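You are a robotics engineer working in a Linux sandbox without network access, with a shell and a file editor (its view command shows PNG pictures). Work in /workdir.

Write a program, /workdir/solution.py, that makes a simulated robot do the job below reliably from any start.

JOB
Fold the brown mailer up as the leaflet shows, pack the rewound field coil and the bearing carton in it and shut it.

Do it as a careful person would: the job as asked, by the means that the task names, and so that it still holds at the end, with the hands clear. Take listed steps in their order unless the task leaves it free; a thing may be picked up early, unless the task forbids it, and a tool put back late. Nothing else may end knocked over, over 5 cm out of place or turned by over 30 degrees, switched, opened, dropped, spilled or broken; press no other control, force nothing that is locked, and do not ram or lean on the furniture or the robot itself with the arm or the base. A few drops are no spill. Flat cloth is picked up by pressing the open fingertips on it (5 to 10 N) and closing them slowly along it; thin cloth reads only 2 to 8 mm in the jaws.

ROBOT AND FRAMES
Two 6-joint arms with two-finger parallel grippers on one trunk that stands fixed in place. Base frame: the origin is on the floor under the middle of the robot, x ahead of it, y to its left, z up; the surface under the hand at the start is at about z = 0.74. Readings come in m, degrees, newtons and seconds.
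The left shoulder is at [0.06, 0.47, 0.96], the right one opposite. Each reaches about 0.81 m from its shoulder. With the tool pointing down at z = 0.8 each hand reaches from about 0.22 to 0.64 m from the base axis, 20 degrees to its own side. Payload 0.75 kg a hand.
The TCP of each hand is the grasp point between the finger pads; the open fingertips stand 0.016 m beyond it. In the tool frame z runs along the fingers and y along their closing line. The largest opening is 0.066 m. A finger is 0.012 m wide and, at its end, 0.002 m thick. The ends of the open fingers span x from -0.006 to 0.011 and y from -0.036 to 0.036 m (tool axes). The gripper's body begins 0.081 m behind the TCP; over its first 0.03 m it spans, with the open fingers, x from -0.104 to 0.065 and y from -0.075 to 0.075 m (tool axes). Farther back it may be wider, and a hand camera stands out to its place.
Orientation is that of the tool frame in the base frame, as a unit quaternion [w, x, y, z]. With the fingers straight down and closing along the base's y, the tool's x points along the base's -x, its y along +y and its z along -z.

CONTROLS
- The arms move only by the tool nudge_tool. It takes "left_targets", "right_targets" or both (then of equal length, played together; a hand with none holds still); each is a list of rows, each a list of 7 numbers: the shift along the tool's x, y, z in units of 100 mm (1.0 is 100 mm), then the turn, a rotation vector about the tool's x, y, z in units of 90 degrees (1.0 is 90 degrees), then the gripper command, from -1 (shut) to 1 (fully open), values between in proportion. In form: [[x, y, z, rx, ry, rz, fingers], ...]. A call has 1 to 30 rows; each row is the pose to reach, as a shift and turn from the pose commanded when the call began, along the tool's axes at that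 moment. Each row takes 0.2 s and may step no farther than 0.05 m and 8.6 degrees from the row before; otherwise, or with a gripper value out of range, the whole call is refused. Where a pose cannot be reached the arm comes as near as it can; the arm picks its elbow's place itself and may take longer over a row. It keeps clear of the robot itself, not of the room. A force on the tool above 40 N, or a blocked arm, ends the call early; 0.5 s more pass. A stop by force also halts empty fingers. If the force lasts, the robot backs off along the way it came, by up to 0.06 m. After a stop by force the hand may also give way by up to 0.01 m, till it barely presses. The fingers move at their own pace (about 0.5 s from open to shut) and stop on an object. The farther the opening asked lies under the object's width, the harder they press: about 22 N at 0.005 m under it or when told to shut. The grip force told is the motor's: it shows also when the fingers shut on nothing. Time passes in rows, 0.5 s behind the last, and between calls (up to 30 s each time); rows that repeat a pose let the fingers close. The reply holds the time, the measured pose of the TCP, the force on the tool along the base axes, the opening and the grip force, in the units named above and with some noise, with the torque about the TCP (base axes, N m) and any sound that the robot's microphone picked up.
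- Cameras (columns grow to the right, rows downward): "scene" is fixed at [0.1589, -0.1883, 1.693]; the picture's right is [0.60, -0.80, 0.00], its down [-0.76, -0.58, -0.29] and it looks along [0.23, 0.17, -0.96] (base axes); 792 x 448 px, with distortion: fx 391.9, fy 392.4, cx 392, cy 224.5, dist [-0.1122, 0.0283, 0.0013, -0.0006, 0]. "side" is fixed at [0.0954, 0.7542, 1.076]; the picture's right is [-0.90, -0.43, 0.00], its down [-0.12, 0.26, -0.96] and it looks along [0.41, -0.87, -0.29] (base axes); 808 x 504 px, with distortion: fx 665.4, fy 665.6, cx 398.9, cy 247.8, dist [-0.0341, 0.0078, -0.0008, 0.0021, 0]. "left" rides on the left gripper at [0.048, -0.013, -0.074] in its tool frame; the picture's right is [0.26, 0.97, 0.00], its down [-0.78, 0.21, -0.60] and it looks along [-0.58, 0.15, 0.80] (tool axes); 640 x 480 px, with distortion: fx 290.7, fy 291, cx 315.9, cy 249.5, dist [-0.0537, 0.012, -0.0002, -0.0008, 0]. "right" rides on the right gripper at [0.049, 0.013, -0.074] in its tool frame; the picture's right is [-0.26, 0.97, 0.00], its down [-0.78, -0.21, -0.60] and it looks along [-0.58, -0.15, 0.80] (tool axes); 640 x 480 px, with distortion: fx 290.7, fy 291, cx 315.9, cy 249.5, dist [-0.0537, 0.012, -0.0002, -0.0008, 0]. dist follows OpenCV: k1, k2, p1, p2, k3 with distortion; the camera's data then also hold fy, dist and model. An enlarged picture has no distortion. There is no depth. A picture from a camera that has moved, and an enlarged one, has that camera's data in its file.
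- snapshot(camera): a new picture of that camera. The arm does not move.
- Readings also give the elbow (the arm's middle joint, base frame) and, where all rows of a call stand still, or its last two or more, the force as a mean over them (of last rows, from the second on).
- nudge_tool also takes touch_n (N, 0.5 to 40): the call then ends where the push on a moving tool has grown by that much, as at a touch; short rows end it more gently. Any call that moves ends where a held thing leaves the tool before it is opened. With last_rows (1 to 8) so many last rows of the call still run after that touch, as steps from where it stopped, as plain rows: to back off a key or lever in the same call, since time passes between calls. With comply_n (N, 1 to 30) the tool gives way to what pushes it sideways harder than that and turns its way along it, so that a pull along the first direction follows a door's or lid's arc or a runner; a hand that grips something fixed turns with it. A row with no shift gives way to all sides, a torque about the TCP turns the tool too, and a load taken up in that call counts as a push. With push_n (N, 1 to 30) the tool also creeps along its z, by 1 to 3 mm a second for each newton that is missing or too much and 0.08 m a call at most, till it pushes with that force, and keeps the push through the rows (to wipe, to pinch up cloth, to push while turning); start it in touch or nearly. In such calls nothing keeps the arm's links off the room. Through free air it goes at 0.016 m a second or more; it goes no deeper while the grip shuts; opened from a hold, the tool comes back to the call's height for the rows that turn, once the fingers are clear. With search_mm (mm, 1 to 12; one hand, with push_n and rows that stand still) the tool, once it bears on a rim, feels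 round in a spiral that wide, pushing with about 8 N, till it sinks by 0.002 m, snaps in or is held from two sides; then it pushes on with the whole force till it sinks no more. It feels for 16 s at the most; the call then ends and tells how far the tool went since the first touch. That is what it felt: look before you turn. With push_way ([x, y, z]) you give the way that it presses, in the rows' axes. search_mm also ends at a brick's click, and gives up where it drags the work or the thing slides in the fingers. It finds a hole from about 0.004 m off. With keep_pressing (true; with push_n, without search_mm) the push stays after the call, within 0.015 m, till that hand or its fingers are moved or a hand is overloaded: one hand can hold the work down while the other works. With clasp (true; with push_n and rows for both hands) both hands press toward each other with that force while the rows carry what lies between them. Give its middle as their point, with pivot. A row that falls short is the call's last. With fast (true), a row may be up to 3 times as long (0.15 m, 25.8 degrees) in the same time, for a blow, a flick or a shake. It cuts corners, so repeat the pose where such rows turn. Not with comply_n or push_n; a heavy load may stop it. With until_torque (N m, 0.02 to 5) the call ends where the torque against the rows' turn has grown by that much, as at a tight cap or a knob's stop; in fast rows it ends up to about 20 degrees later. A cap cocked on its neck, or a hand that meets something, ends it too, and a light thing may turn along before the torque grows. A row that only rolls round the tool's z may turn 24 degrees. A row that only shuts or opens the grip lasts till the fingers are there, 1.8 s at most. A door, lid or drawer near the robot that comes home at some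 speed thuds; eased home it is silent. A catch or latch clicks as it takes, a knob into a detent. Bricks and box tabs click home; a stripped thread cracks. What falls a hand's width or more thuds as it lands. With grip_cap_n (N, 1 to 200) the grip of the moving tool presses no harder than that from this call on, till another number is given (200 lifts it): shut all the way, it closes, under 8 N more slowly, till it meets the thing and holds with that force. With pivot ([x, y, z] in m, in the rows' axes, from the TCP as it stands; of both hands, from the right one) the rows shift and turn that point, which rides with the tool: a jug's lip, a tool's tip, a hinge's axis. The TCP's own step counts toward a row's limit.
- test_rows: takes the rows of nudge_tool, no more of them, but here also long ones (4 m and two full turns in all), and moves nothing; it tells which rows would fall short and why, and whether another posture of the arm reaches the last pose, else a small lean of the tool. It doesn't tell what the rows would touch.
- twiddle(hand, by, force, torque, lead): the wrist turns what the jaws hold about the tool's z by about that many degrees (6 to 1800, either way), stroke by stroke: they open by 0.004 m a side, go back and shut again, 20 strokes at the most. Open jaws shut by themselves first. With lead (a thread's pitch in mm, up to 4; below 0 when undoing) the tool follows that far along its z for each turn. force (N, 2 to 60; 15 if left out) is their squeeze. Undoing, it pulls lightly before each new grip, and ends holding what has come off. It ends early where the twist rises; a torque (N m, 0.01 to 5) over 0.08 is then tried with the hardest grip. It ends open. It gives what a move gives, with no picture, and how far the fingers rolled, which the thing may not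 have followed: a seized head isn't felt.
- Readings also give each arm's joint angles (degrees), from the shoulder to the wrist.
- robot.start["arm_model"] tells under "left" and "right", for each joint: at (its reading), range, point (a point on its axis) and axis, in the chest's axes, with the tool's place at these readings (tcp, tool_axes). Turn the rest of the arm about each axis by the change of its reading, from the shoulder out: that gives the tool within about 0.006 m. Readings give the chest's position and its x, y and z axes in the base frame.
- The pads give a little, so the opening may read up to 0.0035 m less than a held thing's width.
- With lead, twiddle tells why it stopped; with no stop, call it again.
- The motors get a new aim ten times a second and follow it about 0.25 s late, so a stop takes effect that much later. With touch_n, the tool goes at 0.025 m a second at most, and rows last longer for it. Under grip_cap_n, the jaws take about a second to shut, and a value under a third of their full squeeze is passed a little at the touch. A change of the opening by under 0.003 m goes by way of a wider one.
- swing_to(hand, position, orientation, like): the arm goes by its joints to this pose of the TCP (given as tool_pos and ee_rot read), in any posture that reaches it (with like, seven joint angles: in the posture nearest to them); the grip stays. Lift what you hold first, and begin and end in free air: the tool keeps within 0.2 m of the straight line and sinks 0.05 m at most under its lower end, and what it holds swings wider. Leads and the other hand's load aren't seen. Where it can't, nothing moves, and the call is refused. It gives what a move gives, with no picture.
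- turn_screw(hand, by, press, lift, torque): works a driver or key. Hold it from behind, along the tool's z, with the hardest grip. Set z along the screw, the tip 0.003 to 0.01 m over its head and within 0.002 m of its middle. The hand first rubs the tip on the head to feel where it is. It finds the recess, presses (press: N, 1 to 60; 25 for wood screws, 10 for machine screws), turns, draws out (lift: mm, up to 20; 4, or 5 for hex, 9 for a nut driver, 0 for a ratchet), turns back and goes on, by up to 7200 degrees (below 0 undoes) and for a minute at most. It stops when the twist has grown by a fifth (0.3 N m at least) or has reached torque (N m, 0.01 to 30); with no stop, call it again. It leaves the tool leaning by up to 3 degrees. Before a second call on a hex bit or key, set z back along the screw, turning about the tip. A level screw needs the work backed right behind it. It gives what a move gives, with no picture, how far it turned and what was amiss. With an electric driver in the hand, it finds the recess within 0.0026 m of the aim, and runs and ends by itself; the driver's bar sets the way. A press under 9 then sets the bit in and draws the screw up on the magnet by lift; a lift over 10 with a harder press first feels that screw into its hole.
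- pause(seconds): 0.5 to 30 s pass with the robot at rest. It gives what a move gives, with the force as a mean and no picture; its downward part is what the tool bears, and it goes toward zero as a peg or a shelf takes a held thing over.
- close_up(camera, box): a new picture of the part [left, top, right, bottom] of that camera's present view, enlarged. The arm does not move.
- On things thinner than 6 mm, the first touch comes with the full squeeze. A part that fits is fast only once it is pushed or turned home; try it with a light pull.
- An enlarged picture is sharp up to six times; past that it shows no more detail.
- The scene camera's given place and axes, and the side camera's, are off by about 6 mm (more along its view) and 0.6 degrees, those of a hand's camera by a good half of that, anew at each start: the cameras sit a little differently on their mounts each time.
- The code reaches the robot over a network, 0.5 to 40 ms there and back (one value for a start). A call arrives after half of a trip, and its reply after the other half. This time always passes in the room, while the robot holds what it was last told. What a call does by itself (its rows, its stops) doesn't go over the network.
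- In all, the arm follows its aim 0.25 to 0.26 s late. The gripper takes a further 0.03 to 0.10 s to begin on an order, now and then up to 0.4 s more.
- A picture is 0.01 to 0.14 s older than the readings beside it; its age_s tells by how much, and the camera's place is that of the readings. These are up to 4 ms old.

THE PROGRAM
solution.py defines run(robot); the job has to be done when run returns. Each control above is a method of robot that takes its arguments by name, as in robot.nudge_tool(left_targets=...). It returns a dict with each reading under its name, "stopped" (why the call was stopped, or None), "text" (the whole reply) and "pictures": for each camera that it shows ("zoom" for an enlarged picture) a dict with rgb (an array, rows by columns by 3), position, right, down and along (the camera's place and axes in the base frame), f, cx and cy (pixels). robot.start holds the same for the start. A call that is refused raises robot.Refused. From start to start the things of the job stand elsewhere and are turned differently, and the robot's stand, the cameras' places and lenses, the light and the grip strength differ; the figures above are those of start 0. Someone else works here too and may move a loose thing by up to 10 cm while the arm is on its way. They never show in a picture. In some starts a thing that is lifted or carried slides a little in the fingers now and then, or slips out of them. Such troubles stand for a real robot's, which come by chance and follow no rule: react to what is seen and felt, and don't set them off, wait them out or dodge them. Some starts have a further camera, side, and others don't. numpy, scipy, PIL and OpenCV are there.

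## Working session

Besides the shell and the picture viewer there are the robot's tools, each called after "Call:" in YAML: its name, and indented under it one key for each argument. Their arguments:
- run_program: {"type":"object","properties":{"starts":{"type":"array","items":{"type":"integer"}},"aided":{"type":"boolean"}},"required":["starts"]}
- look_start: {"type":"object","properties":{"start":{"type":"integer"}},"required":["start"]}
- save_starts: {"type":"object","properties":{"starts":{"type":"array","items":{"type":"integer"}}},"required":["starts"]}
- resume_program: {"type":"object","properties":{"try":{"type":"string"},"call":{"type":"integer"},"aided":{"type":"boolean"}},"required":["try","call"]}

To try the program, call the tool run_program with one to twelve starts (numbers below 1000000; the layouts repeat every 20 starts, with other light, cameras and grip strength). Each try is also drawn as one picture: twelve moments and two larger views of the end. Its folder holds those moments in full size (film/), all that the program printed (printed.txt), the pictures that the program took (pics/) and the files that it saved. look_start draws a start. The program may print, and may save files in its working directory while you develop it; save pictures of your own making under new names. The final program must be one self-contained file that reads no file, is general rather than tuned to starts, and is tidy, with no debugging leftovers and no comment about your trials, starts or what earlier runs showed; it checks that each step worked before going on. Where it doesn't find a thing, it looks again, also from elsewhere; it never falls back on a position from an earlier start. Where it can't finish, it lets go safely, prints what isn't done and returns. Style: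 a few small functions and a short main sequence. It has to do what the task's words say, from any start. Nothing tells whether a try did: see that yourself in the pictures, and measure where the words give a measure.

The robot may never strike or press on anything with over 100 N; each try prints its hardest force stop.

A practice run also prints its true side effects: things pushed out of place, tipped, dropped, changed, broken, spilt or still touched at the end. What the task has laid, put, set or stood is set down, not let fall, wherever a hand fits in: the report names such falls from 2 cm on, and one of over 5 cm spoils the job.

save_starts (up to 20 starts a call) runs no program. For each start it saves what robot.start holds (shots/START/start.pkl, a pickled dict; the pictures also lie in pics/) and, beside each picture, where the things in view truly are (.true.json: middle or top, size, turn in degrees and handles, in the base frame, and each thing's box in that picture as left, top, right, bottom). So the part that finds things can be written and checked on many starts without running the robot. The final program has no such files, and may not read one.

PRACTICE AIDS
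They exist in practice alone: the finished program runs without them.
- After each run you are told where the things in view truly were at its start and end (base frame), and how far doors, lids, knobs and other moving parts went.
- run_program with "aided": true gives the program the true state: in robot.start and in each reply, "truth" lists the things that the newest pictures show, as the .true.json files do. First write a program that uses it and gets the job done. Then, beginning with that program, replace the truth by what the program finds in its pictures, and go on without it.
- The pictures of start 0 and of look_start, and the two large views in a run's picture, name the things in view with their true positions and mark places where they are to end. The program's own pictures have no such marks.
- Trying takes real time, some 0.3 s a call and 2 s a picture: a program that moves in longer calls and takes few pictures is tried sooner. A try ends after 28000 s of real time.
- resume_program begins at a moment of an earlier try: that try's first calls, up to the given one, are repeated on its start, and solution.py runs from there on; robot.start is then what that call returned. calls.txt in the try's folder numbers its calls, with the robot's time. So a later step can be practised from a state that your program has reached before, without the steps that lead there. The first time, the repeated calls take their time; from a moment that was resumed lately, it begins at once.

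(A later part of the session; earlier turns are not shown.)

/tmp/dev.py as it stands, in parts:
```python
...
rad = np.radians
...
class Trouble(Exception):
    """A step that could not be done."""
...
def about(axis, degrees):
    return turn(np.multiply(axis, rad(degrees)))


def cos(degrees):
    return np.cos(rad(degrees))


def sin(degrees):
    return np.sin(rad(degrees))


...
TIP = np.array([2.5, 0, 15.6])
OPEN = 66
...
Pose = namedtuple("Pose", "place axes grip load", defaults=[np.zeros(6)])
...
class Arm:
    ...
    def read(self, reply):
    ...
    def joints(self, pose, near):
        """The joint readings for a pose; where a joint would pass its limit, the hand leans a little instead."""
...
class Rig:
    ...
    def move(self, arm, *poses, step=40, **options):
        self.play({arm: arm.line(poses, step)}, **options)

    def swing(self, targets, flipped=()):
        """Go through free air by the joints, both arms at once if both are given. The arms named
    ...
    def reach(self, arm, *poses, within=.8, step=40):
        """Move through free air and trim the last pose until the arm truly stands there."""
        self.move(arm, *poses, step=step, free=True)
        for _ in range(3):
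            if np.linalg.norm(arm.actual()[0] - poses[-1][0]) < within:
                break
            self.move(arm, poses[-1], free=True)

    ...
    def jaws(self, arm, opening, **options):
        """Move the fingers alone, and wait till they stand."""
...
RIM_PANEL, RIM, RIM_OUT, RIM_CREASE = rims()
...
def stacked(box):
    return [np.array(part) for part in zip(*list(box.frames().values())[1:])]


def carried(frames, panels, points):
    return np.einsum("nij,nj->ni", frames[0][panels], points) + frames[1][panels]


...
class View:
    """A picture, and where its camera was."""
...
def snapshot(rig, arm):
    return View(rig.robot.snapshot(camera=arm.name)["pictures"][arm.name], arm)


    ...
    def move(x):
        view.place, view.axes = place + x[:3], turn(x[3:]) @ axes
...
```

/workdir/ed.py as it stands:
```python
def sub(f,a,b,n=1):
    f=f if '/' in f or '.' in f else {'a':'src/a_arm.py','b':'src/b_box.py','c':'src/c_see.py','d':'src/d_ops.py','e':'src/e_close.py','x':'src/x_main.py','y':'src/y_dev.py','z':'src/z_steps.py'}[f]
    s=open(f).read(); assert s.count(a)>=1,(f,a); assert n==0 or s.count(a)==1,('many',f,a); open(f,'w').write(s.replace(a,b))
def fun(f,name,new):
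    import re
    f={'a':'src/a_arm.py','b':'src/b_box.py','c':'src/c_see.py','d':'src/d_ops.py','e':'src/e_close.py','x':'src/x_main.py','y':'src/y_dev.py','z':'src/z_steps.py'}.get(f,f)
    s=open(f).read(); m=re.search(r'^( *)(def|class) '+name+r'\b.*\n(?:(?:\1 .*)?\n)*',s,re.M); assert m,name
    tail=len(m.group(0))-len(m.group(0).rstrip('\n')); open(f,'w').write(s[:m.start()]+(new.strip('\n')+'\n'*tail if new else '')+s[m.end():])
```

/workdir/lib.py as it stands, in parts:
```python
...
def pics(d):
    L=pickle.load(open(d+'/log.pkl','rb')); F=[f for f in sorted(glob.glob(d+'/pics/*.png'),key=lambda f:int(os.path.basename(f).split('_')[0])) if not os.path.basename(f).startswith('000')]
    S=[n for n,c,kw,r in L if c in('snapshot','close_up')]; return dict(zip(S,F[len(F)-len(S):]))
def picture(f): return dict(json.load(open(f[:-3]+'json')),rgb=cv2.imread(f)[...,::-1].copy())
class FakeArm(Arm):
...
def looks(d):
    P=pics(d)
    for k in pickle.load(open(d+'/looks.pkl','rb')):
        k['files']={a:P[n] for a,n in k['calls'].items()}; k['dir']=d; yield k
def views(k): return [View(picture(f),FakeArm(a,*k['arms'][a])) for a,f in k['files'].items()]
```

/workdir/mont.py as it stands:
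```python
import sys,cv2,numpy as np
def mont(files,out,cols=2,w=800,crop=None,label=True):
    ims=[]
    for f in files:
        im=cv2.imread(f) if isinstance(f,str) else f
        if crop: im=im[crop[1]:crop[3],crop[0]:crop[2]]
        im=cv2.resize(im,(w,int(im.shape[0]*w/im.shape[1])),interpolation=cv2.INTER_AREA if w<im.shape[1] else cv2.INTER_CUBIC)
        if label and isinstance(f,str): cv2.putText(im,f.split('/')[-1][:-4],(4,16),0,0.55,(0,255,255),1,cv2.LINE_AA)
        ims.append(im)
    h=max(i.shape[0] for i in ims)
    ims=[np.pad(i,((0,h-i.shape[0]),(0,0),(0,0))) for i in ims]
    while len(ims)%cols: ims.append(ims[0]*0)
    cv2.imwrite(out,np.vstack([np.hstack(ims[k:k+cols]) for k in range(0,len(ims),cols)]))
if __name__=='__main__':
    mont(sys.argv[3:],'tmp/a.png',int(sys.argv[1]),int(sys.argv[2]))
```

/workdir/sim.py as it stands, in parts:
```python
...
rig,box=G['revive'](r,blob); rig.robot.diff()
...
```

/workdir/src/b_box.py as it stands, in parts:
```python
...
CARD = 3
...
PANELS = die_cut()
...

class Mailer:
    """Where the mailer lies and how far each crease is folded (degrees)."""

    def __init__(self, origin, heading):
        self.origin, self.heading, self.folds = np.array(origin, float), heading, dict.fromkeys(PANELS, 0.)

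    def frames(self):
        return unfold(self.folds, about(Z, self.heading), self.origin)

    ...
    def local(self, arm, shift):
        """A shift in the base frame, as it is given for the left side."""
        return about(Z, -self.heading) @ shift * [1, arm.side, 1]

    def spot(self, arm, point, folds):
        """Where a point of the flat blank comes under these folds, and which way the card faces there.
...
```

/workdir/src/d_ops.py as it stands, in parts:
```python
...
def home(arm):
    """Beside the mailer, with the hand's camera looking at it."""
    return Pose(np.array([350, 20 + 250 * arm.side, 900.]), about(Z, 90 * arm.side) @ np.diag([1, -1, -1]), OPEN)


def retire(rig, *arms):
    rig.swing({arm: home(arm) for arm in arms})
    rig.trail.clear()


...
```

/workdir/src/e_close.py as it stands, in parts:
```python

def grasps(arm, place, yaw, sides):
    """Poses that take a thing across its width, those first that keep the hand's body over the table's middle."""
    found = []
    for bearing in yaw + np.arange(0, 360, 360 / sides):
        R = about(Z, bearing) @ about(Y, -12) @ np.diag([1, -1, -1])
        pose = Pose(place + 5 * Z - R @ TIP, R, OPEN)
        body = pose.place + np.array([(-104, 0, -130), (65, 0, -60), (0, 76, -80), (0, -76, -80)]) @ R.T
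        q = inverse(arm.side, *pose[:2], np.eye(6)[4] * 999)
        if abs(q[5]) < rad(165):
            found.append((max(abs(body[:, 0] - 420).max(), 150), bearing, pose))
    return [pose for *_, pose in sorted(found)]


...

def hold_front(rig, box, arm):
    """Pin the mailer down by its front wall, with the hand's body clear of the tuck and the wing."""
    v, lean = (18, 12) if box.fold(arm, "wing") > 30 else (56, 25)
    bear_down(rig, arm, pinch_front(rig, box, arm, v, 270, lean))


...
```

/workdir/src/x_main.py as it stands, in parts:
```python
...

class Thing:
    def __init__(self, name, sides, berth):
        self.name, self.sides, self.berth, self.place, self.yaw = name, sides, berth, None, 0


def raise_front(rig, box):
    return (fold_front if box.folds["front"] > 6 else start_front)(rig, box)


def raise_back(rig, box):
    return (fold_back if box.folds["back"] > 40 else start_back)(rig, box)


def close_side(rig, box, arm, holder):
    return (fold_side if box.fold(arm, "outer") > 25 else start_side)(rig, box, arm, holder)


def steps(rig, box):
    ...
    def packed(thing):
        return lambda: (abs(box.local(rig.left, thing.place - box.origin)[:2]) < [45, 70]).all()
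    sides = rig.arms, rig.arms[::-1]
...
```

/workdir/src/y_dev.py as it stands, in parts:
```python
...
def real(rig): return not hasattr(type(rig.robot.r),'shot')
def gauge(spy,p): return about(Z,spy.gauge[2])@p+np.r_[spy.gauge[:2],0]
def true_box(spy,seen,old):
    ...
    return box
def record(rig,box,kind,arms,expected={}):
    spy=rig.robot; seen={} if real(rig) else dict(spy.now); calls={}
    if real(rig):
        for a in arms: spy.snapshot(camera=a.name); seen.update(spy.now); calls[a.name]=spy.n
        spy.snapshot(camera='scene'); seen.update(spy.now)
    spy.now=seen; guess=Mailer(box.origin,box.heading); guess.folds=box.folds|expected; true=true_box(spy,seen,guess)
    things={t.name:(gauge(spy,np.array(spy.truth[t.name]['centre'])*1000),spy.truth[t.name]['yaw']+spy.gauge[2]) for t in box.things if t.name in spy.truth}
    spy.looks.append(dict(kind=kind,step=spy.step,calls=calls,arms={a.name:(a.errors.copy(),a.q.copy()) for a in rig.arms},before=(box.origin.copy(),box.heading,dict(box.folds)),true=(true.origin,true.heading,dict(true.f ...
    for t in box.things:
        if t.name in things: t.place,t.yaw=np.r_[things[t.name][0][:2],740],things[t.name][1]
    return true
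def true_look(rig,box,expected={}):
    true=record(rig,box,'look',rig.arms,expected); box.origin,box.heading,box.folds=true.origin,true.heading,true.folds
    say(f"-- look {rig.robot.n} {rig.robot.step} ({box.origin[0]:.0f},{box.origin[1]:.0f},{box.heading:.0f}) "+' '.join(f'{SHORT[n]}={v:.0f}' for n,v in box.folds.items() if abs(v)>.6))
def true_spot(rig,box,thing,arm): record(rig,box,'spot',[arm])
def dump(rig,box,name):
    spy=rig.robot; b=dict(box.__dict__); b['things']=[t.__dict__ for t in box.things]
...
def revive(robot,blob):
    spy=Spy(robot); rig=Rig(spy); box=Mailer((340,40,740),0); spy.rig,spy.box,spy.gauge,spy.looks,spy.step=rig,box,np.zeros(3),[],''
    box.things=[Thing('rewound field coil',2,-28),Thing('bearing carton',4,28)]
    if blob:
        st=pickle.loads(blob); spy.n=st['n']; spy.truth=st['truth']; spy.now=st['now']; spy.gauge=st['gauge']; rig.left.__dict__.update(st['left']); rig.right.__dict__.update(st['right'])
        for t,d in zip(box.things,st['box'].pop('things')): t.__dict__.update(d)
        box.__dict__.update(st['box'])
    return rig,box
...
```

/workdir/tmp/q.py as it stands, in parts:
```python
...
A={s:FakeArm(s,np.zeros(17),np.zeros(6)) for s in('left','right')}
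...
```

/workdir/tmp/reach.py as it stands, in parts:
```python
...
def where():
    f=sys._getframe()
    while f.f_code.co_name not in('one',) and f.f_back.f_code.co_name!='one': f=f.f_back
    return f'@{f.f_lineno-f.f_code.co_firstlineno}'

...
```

View /workdir/tmp/a.png

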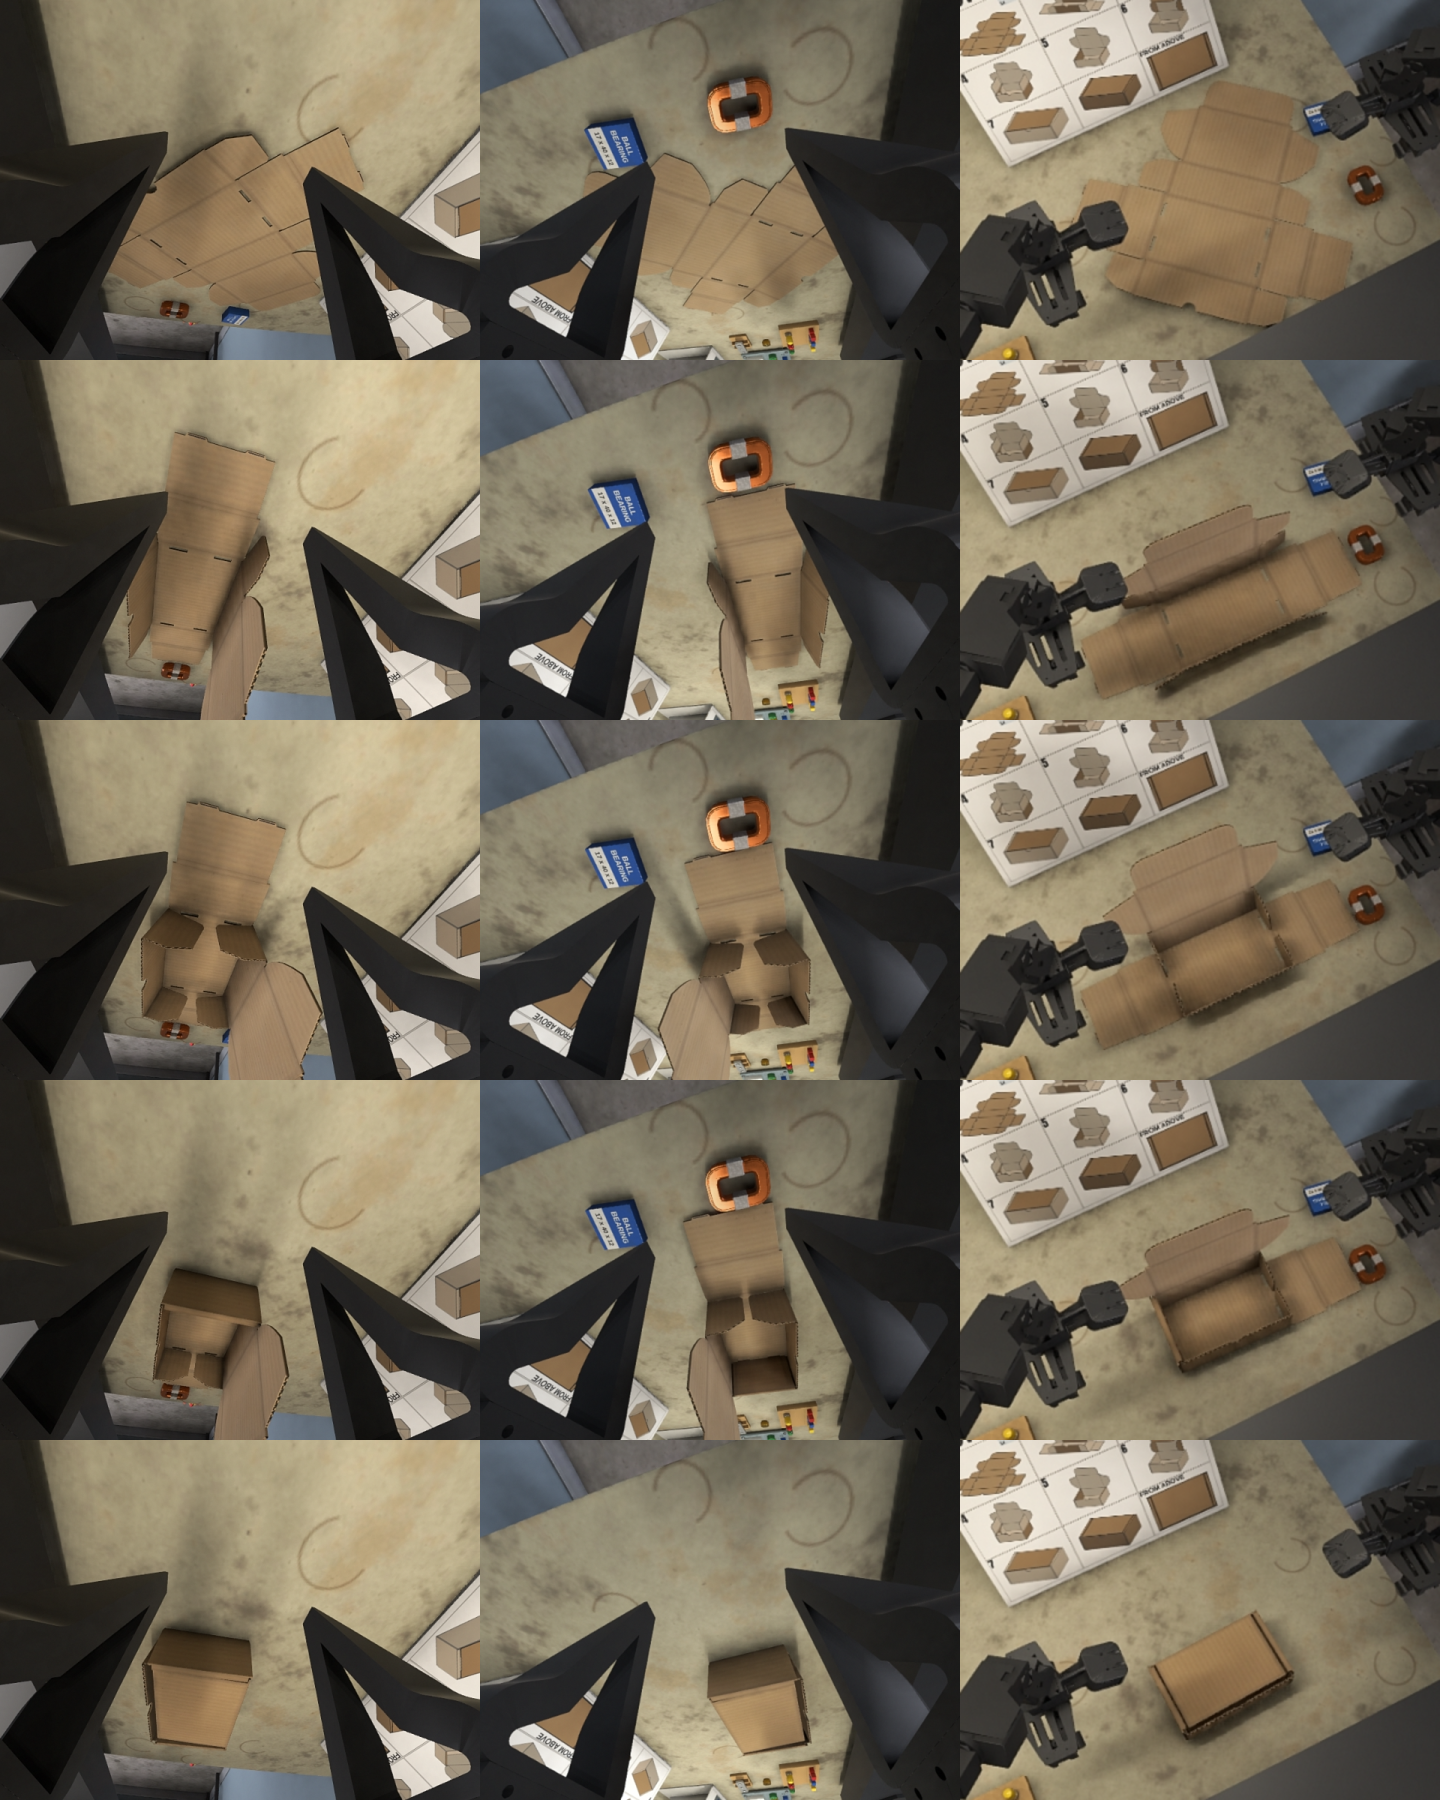

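```bash
cd /workdir && cat >> lib.py <<'E'
def scenefile(k): return pics(k['dir'])[max(k['calls'].values())+1] if 'P' not in k else k['P'][max(k['calls'].values())+1]
E
sed -i "s/k\['dir'\]=d; yield k/k['dir']=d; k['P']=P; yield k/" lib.py
python3 - <<'E'
from lib import *
ims=[]
for s,i in (('4',14),('8',13),('13',22),('5',16),('19',15)):
    d=f'runs/051_start{s}'; K=list(looks(d)); k=K[i]
    V=views(k)+[View(picture(scenefile(k)))]
    for v in V:
        b=cv2.GaussianBlur(v.brown,(0,0),.8); t=np.median(b[v.clear>0]) if v.arm else np.median(b[100:330,200:500])
        im=cv2.applyColorMap(np.uint8(np.clip((b-t+.02)/.1,0,1)*255),cv2.COLORMAP_TURBO); im[v.clear==0]=0
        if not v.arm: im=cv2.resize(im[60:360,150:550],(640,480))
        cv2.putText(im,f'{s} {t:.3f}',(10,30),0,1,(255,255,255),2); ims.append(im)
mont(ims,'tmp/a.png',3,420)
E
```

```text
(no output)
```

View /workdir/tmp/a.png

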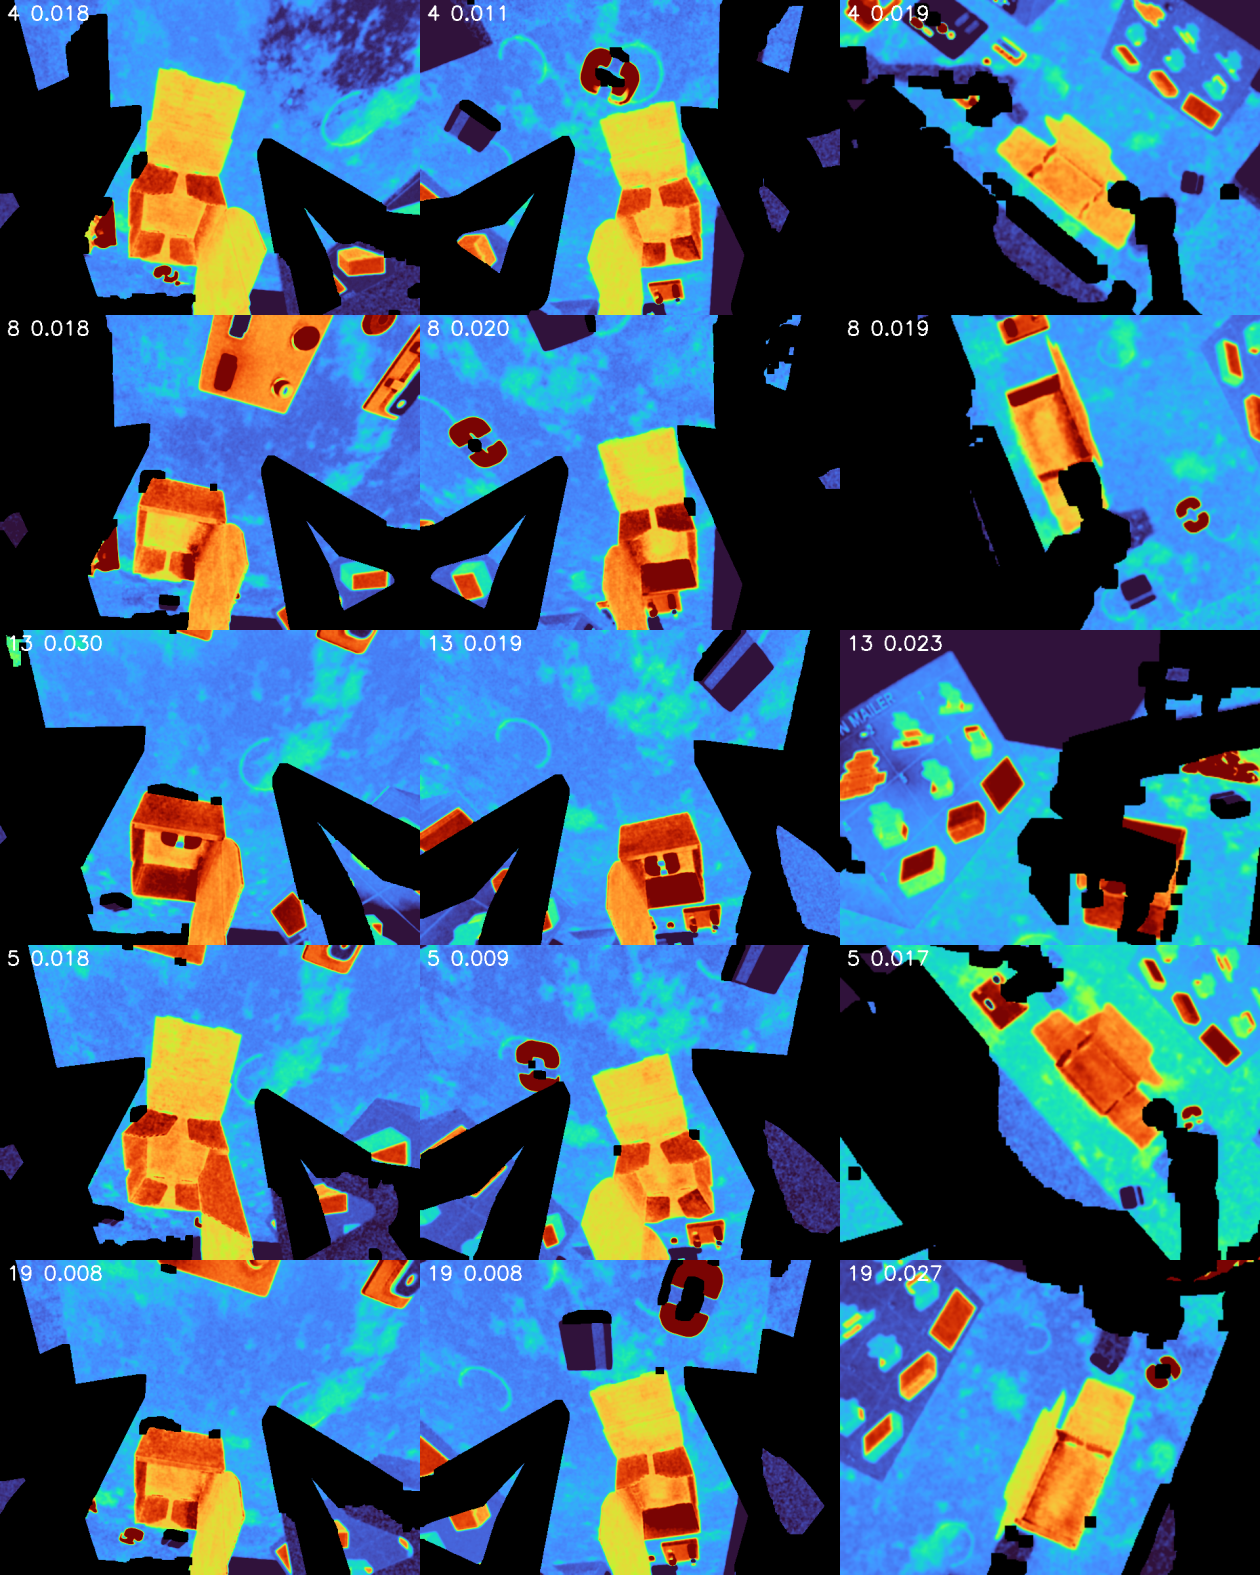

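```bash
cd /workdir && cat ed.py tmp/q.py && python3 - <<'E'
from ed import *
f='src/e_close.py'
s=open(f).read()
a=s.index('def grasps'); b=s.index('def hold_front')
s=s[:a]+'''def grasp(arm, box, thing):
    """The pose that takes a thing across its width, with the hand clear of all else and its body over the table's middle."""
    others = np.vstack([carried(stacked(box), RIM_PANEL, RIM), *[other.corners() for other in box.things if other is not thing]])
    found = []
    for bearing in thing.yaw + np.arange(0, 360, 360 / thing.sides):
        R = about(Z, bearing) @ about(Y, -16) @ np.diag([1, -1, -1])
        pose = Pose(thing.place + 5 * Z - R @ TIP, R, OPEN)
        body = pose.place + np.array([(-104, 0, -130), (65, 0, -60), (0, 76, -80), (0, -76, -80)]) @ R.T
        x, y, z = ((others - pose.place) @ R).T
        met = np.where(z < -55, (abs(x + 20) < 90) & (abs(y) < 82), (abs(x) < 18 - z / 4) & (abs(y) < 46 - z / 2.5))
        with suppress(Trouble):
            twist = abs(arm.joints(raised(pose, 40), np.eye(6)[4] * 999)[5])
            found.append((max(abs(body[:, 0] - 420).max(), 150) + 30 * met.sum() + 200 * (twist > rad(165)), bearing, pose))
    if not found:
        raise Trouble(f"the {thing.name} is out of reach")
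    return min(found)[-1]


def raised(pose, height):
    return pose._replace(place=pose.place + height * Z)


def pick(rig, box, arm, thing):
    """Close in on a thing, looking at it on the way, and lift it."""
    rig.swing({arm: raised(grasp(arm, box, thing), 120)})
    spot(rig, box, thing, arm)
    there, before = grasp(arm, box, thing), thing.place
    rig.swing({arm: raised(there, 80)})
    rig.reach(arm, raised(there, 40), raised(there, 24), within=1.5)
    spot(rig, box, thing, arm)
    if np.linalg.norm(thing.place - before) > 7:
        raise Trouble(f"the {thing.name} has moved")
    there = there._replace(place=there.place + thing.place - before)
    rig.move(arm, raised(there, 22), there, step=12)
    rig.jaws(arm, 0)
    rig.move(arm, raised(there, 90)._replace(grip=0), step=25)


def pack(rig, box, thing):
    """Carry a thing from the table to a free place in the mailer, and set it down there."""
    arm = rig.right
    v = -28 if any(box.holds(other) and box.local(arm, other.place - box.origin)[1] > 0 for other in box.things) else 28

    def at(height, aside=0, grip=0):
        return box.pose(arm, (8, v + aside, CARD + 5 + height), 0, 7 * (v < 0), 16, grip)
    pick(rig, box, arm, thing)
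    rig.swing({arm: at(95, 190 - v)})
    if arm.opening > 12:
        rig.reach(arm, at(85), within=2.5)
    if arm.opening > 12:
        rig.move(arm, at(10), at(-1), step=15)
        loose = min(arm.opening + 8, OPEN)
        rig.jaws(arm, loose)
        rig.move(arm, at(30, grip=loose), at(100, grip=loose), step=30)
    rig.move(arm, at(130, 150 - v, arm.grip))
    retire(rig, arm)


'''+s[b:]
open(f,'w').write(s)
sub('src/b_box.py','''        self.origin, self.heading, self.folds = np.array(origin, float), heading, dict.fromkeys(PANELS, 0.)
''','''        self.origin, self.heading, self.folds, self.things = np.array(origin, float), heading, dict.fromkeys(PANELS, 0.), []

    def holds(self, thing):
        return thing.place is not None and (abs(about(Z, -self.heading) @ (thing.place - self.origin))[:2] < [45, 70]).all()
''')
sub('src/b_box.py','class Mailer:','''class Thing:
    """A thing to be packed: a block with rounded corners, that can be taken from two sides or four."""

    def __init__(self, name, size, rounding):
        self.name, self.size, self.rounding, self.sides = name, size, rounding, 4 if size[0] == size[1] else 2
        self.place, self.yaw = None, 0

    def corners(self):
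        if self.place is None:
            return np.zeros((0, 3))
        bearing = np.arange(0, 360, 22.5) + 11.25
        out = np.c_[cos(bearing), sin(bearing), 0 * bearing]
        ring = np.sign(out) * (np.divide(self.size, 2) - self.rounding) + out * self.rounding
        return self.place + np.vstack([ring, ring + self.size[2] * Z]) @ about(Z, self.yaw).T


class Mailer:''')
s=open('src/x_main.py').read(); a=s.index('class Thing'); b=s.index('def raise_front'); s=s[:a]+s[b:]
s=s.replace("return lambda: (abs(box.local(rig.left, thing.place - box.origin)[:2]) < [45, 70]).all()","return lambda: box.holds(thing)")
open('src/x_main.py','w').write(s)
sub('src/y_dev.py',"[Thing('rewound field coil',2,-28),Thing('bearing carton',4,28)]","[Thing('rewound field coil',(62,46,17),16),Thing('bearing carton',(50,50,17),0)]")
sub('src/d_ops.py','def retire(','''def lookout(arm):
    """High on the robot's side of the mailer, from where the camera sees into it and up to its tuck."""
    return Pose(np.array([250, 42 + 140 * arm.side, 1020.]), about(Z, 125 * arm.side) @ about(Y, 20) @ np.diag([1, -1, -1]), OPEN)


def retire(''')
fun('src/y_dev.py','record','''def record(rig,box,kind,arms,expected={}):
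    spy=rig.robot; seen={} if real(rig) else dict(spy.now); calls={}; qs={}
    def snap(a,key):
        if real(rig): spy.snapshot(camera=a.name); seen.update(spy.now); calls[key]=spy.n; qs[key]=(a.errors.copy(),a.q.copy())
    for a in arms: snap(a,a.name)
    if kind=='look':
        rig.swing({a:lookout(a) for a in arms})
        for a in arms: snap(a,a.name+' 2')
        retire(rig,*arms)
    spy.now=seen; guess=Mailer(box.origin,box.heading); guess.folds=box.folds|expected; true=true_box(spy,seen,guess) if kind=='look' else box
    things={t.name:(gauge(spy,np.array(spy.truth[t.name]['centre'])*1000),spy.truth[t.name]['yaw']+spy.gauge[2],spy.when[t.name]) for t in box.things if t.name in spy.truth}
    spy.looks.append(dict(kind=kind,step=spy.step,calls=calls,arms=qs,before=(box.origin.copy(),box.heading,dict(box.folds)),true=(true.origin,true.heading,dict(true.folds)),seen=list(seen),expected=expected,things=things))
    for t in box.things:
        if t.name in things: t.place,t.yaw=np.r_[things[t.name][0][:2],740],things[t.name][1]
    return true
''')
sub('lib.py',"FakeArm(a,*k['arms'][a])","FakeArm(a.split()[0],*k['arms'][a])")
E
python3 - <<'E'
from lib import *
exec(open('tmp/q.py').read())
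import json
for a in A.values() if isinstance(A,dict) else A: print(a.name,'lookout',np.degrees(a.joints(lookout(a),np.eye(6)[4]*999)).round(),'home',np.degrees(a.joints(home(a),np.eye(6)[4]*999)).round())
E
```

```text
def sub(f,a,b,n=1):
    f=f if '/' in f or '.' in f else {'a':'src/a_arm.py','b':'src/b_box.py','c':'src/c_see.py','d':'src/d_ops.py','e':'src/e_close.py','x':'src/x_main.py','y':'src/y_dev.py','z':'src/z_steps.py'}[f]
    s=open(f).read(); assert s.count(a)>=1,(f,a); assert n==0 or s.count(a)==1,('many',f,a); open(f,'w').write(s.replace(a,b))
def fun(f,name,new):
    import re
    f={'a':'src/a_arm.py','b':'src/b_box.py','c':'src/c_see.py','d':'src/d_ops.py','e':'src/e_close.py','x':'src/x_main.py','y':'src/y_dev.py','z':'src/z_steps.py'}.get(f,f)
    s=open(f).read(); m=re.search(r'^( *)(def|class) '+name+r'\b.*\n(?:(?:\1 .*)?\n)*',s,re.M); assert m,name
    tail=len(m.group(0))-len(m.group(0).rstrip('\n')); open(f,'w').write(s[:m.start()]+(new.strip('\n')+'\n'*tail if new else '')+s[m.end():])
import sys; sys.path.insert(0,'.')
from lib import *
A={s:FakeArm(s,np.zeros(17),np.zeros(6)) for s in('left','right')}
def Q(arm,pose,flip=0): return np.round(np.degrees(inverse(arm.side,*pose[:2],np.eye(6)[4]*(-999 if flip else 999)))).astype(int)
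left lookout [-57. -15. 116.   1.  59.  -2.] home [-35.   7. 114.   0.  60.  55.]
right lookout [ 64.  -1. 101.  -4.  60.  11.] home [ 40.  11. 108.   0.  61. -50.]
```

```bash
cd /workdir && python3 - <<'E'
from ed import *
sub('e',"v = -28 if any(box.holds(other) and box.local(arm, other.place - box.origin)[1] > 0 for other in box.things) else 28","v = 28 if any(box.holds(other) and box.local(arm, other.place - box.origin)[1] < 0 for other in box.things) else -28")
E
grep -n "coil\|ck_\|pkl" sim.py | cut -c1-220 | head; ls tmp/*.pkl | head -30
```

```text
10:if a and not fresh: w,blob=pickle.load(open(f'/workdir/tmp/ck_{frm}_{names[a-1]}.pkl','rb')); r.load(w)
17:        pickle.dump((r.save(),G['dump'](rig,box,n)),open(f'/workdir/tmp/ck_{tag}_{n}.pkl','wb'))
tmp/ck_a_back.pkl
tmp/ck_a_back2.pkl
tmp/ck_a_carton.pkl
tmp/ck_a_coil.pkl
tmp/ck_a_crease.pkl
tmp/ck_a_curlL.pkl
tmp/ck_a_drag.pkl
tmp/ck_a_drag2.pkl
tmp/ck_a_earsL.pkl
tmp/ck_a_earsR.pkl
tmp/ck_a_front.pkl
tmp/ck_a_front2.pkl
tmp/ck_a_lid.pkl
tmp/ck_a_lower.pkl
tmp/ck_a_roll.pkl
tmp/ck_a_sideL.pkl
tmp/ck_a_square.pkl
tmp/ck_a_survey.pkl
tmp/ck_a_tuck.pkl
tmp/ck_a_warm.pkl
tmp/ck_a_wingL.pkl
tmp/ck_a_wingR.pkl
tmp/ck_a_wings.pkl
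tmp/ck_b_curlL.pkl
tmp/ck_b_lid.pkl
tmp/ck_b_sideL.pkl
tmp/ck_b_wingR.pkl
tmp/ck_c_carton.pkl
tmp/ck_c_coil.pkl
tmp/ck_c_crease.pkl
```

```bash
cd /workdir && cat sim.py | cut -c1-250; grep -n "coil" rep.py | cut -c1-200
```

```text
"""python3 sim.py first last [k=v ...]: run steps in the replica"""
import sys,glob,pickle,os,numpy as np,cv2,traceback,rep
from mont import mont
src=''.join(open(f).read() for f in sorted(glob.glob('/workdir/src/*.py'))); open('/tmp/dev.py','w').write(src)
G={}; exec(compile(src,'/tmp/dev.py','exec'),G)
opt=dict((a.split('=')[0],eval(a.split('=',1)[1])) for a in sys.argv[3:]); film=opt.pop('film',None); views=opt.pop('views',((215,25),)); span=opt.pop('span',.42); tag=opt.pop('tag','a'); G['VERBOSE']=opt.pop('v',1); rng=opt.pop('rng',None); frm=opt.
G['OPT'].update(opt); r=rep.Robot(**opt); r.film=film; r.views=views; r.span=span
names=[n for n,_ in G['STEPS']]; a,b=names.index(sys.argv[1]),names.index(sys.argv[2]); blob=None
fresh=opt.get('set') is not None
if a and not fresh: w,blob=pickle.load(open(f'/workdir/tmp/ck_{frm}_{names[a-1]}.pkl','rb')); r.load(w)
rig,box=G['revive'](r,blob); rig.robot.diff()
if a and fresh: G['warm'](rig,box); r.shots=[]
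try:
    for n,f in G['STEPS'][a:b+1]:
        t=r.d.time; r.seen={}; r.near={}; r.low=[np.array([[0,0,999.]])]; r.q4=180; f(rig,box)
        print(f'== {n} {r.d.time-t:.0f}s q4>{r.q4:.0f}',rig.robot.state(),'\n   ','; '.join(f"{k.replace('left','L').replace('right','R').replace('finger','f')} {v:.1f}" for k,v in r.seen.items() if v>.02),'\n    near:','; '.join(f"{k.replace('left',
        pickle.dump((r.save(),G['dump'](rig,box,n)),open(f'/workdir/tmp/ck_{tag}_{n}.pkl','wb'))
except Exception: traceback.print_exc(limit=-4); print({k:round(float(v),1) for k,v in r.seen.items() if v>.02}); r.shot('fail')
S=r.shots if rng is None else r.shots[slice(*rng)]
if len(S)>12: S=[S[int(i)] for i in np.linspace(0,len(S)-1,12)]
mont(S,'/workdir/tmp/a.png',min(len(S),4),330)
46:    for n,sz,m,p in (('rewound field coil',(31,23,8.5),.02,P['coil']),('bearing carton',(25,25,8.5),.015,P['carton'])):
57:        P=s.P=dict(dict(klid=1,near=.012,k=1.0,band=.09,lim=-90,rho=165,mu=1.1,mc=0.5,noslip=4,x=335,y=30,a=0,edge=170,leaf=660,coil=(470,-260,20),carton=(350,-290,40)),**kw)
104:        for n in ('rewound field coil','bearing carton'):
```

```bash
cd /workdir && S="set={'front':86,'back':90,'left front ear':90,'right front ear':90,'left back ear':90,'right back ear':90,'left outer':88,'left top':90,'left inner':90,'right outer':88,'right top':90,'right inner':90}"
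for it in "(477,-209,-117) (218,-255,61)" "(349,-248,-16) (624,-226,38)" "(274,-252,-120) (226,-340,171)" "(416,-328,-153) (360,-100,10)"; do set -- $it; python3 sim.py coil carton mu=.5 mc=.4 v=0 x=356 y=58 tries=2 coil=$1 carton=$2 "$S" 2>&1 | cut -c1-260 | grep -v "^ *near"; done
```

```text
== coil 28s q4>39 F=86 B=88 L=-1 lfe=90 lbe=90 lo=89 lt=90 li=90 rfe=90 rbe=90 ro=89 rt=90 ri=90 at=(356,57,0,h-0,t0) 
    rewound field coil / R-f1 5.8; rewound field coil / R-f-1 5.6; floor / R-f1 4.9 
    low: left None right [457, -193, 4]
== carton 31s q4>33 F=86 B=88 L=-1 lfe=90 lbe=90 lo=89 lt=90 li=90 rfe=90 rbe=90 ro=89 rt=90 ri=90 at=(356,57,0,h-0,t0) 
    bearing carton / R-f1 5.6; bearing carton / R-f-1 5.6; rewound field coil / R-f-1 0.2 
    low: left None right [209, -281, 4]
== coil 32s q4>39 F=86 B=88 L=-1 lfe=90 lbe=90 lo=89 lt=90 li=90 rfe=90 rbe=90 ro=89 rt=90 ri=90 at=(356,57,0,h-0,t0) 
    rewound field coil / R-f1 5.8; rewound field coil / R-f-1 5.6; floor / R-f1 4.3 
    low: left None right [347, -273, 4]
== carton 38s q4>48 F=86 B=88 L=-1 lfe=90 lbe=90 lo=89 lt=90 li=90 rfe=90 rbe=90 ro=89 rt=90 ri=90 at=(356,57,0,h-0,t0) 
    bearing carton / R-f1 5.6; bearing carton / R-f-1 5.6; rewound field coil / R-f-1 0.2 
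    low: left None right [637, -250, 4]
== coil 28s q4>39 F=86 B=88 L=-1 lfe=90 lbe=90 lo=89 lt=90 li=90 rfe=90 rbe=90 ro=89 rt=90 ri=90 at=(356,57,0,h-0,t0) 
    rewound field coil / R-f1 5.8; rewound field coil / R-f-1 5.6; floor / R-f1 2.6 
    low: left None right [255, -235, 4]
== carton 30s q4>36 F=86 B=88 L=-1 lfe=90 lbe=90 lo=89 lt=90 li=90 rfe=90 rbe=90 ro=89 rt=90 ri=90 at=(356,57,0,h-0,t0) 
    bearing carton / R-f1 5.6; bearing carton / R-f-1 5.6; rewound field coil / R-f-1 0.4 
    low: left None right [227, -367, 4]
== coil 29s q4>39 F=86 B=88 L=-1 lfe=90 lbe=90 lo=89 lt=90 li=90 rfe=90 rbe=90 ro=89 rt=90 ri=90 at=(356,57,0,h-0,t0) 
    rewound field coil / R-f1 5.8; rewound field coil / R-f-1 5.7; floor / R-f1 4.4 
    low: left None right [432, -348, 4]
== carton 25s q4>34 F=86 B=88 L=-1 lfe=90 lbe=90 lo=89 lt=90 li=90 rfe=90 rbe=90 ro=89 rt=90 ri=90 at=(356,57,0,h-0,t0) 
    bearing carton / R-f1 5.6; bearing carton / R-f-1 5.6; rewound field coil / R-f-1 0.4 
    low: left None right [330, -165, 54]
```

```bash
cd /workdir && python3 - <<'E'
from ed import *
sub('e',"CARD + 5 + height), 0, 7 * (v < 0), 16, grip)","CARD + 5 + 3 * (v < 0) + height), 0, 7 * (v < 0), 16, grip)")
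E
python3 mk.py warm lid && cp -r src old/src_052
```

```text
(no output)
```

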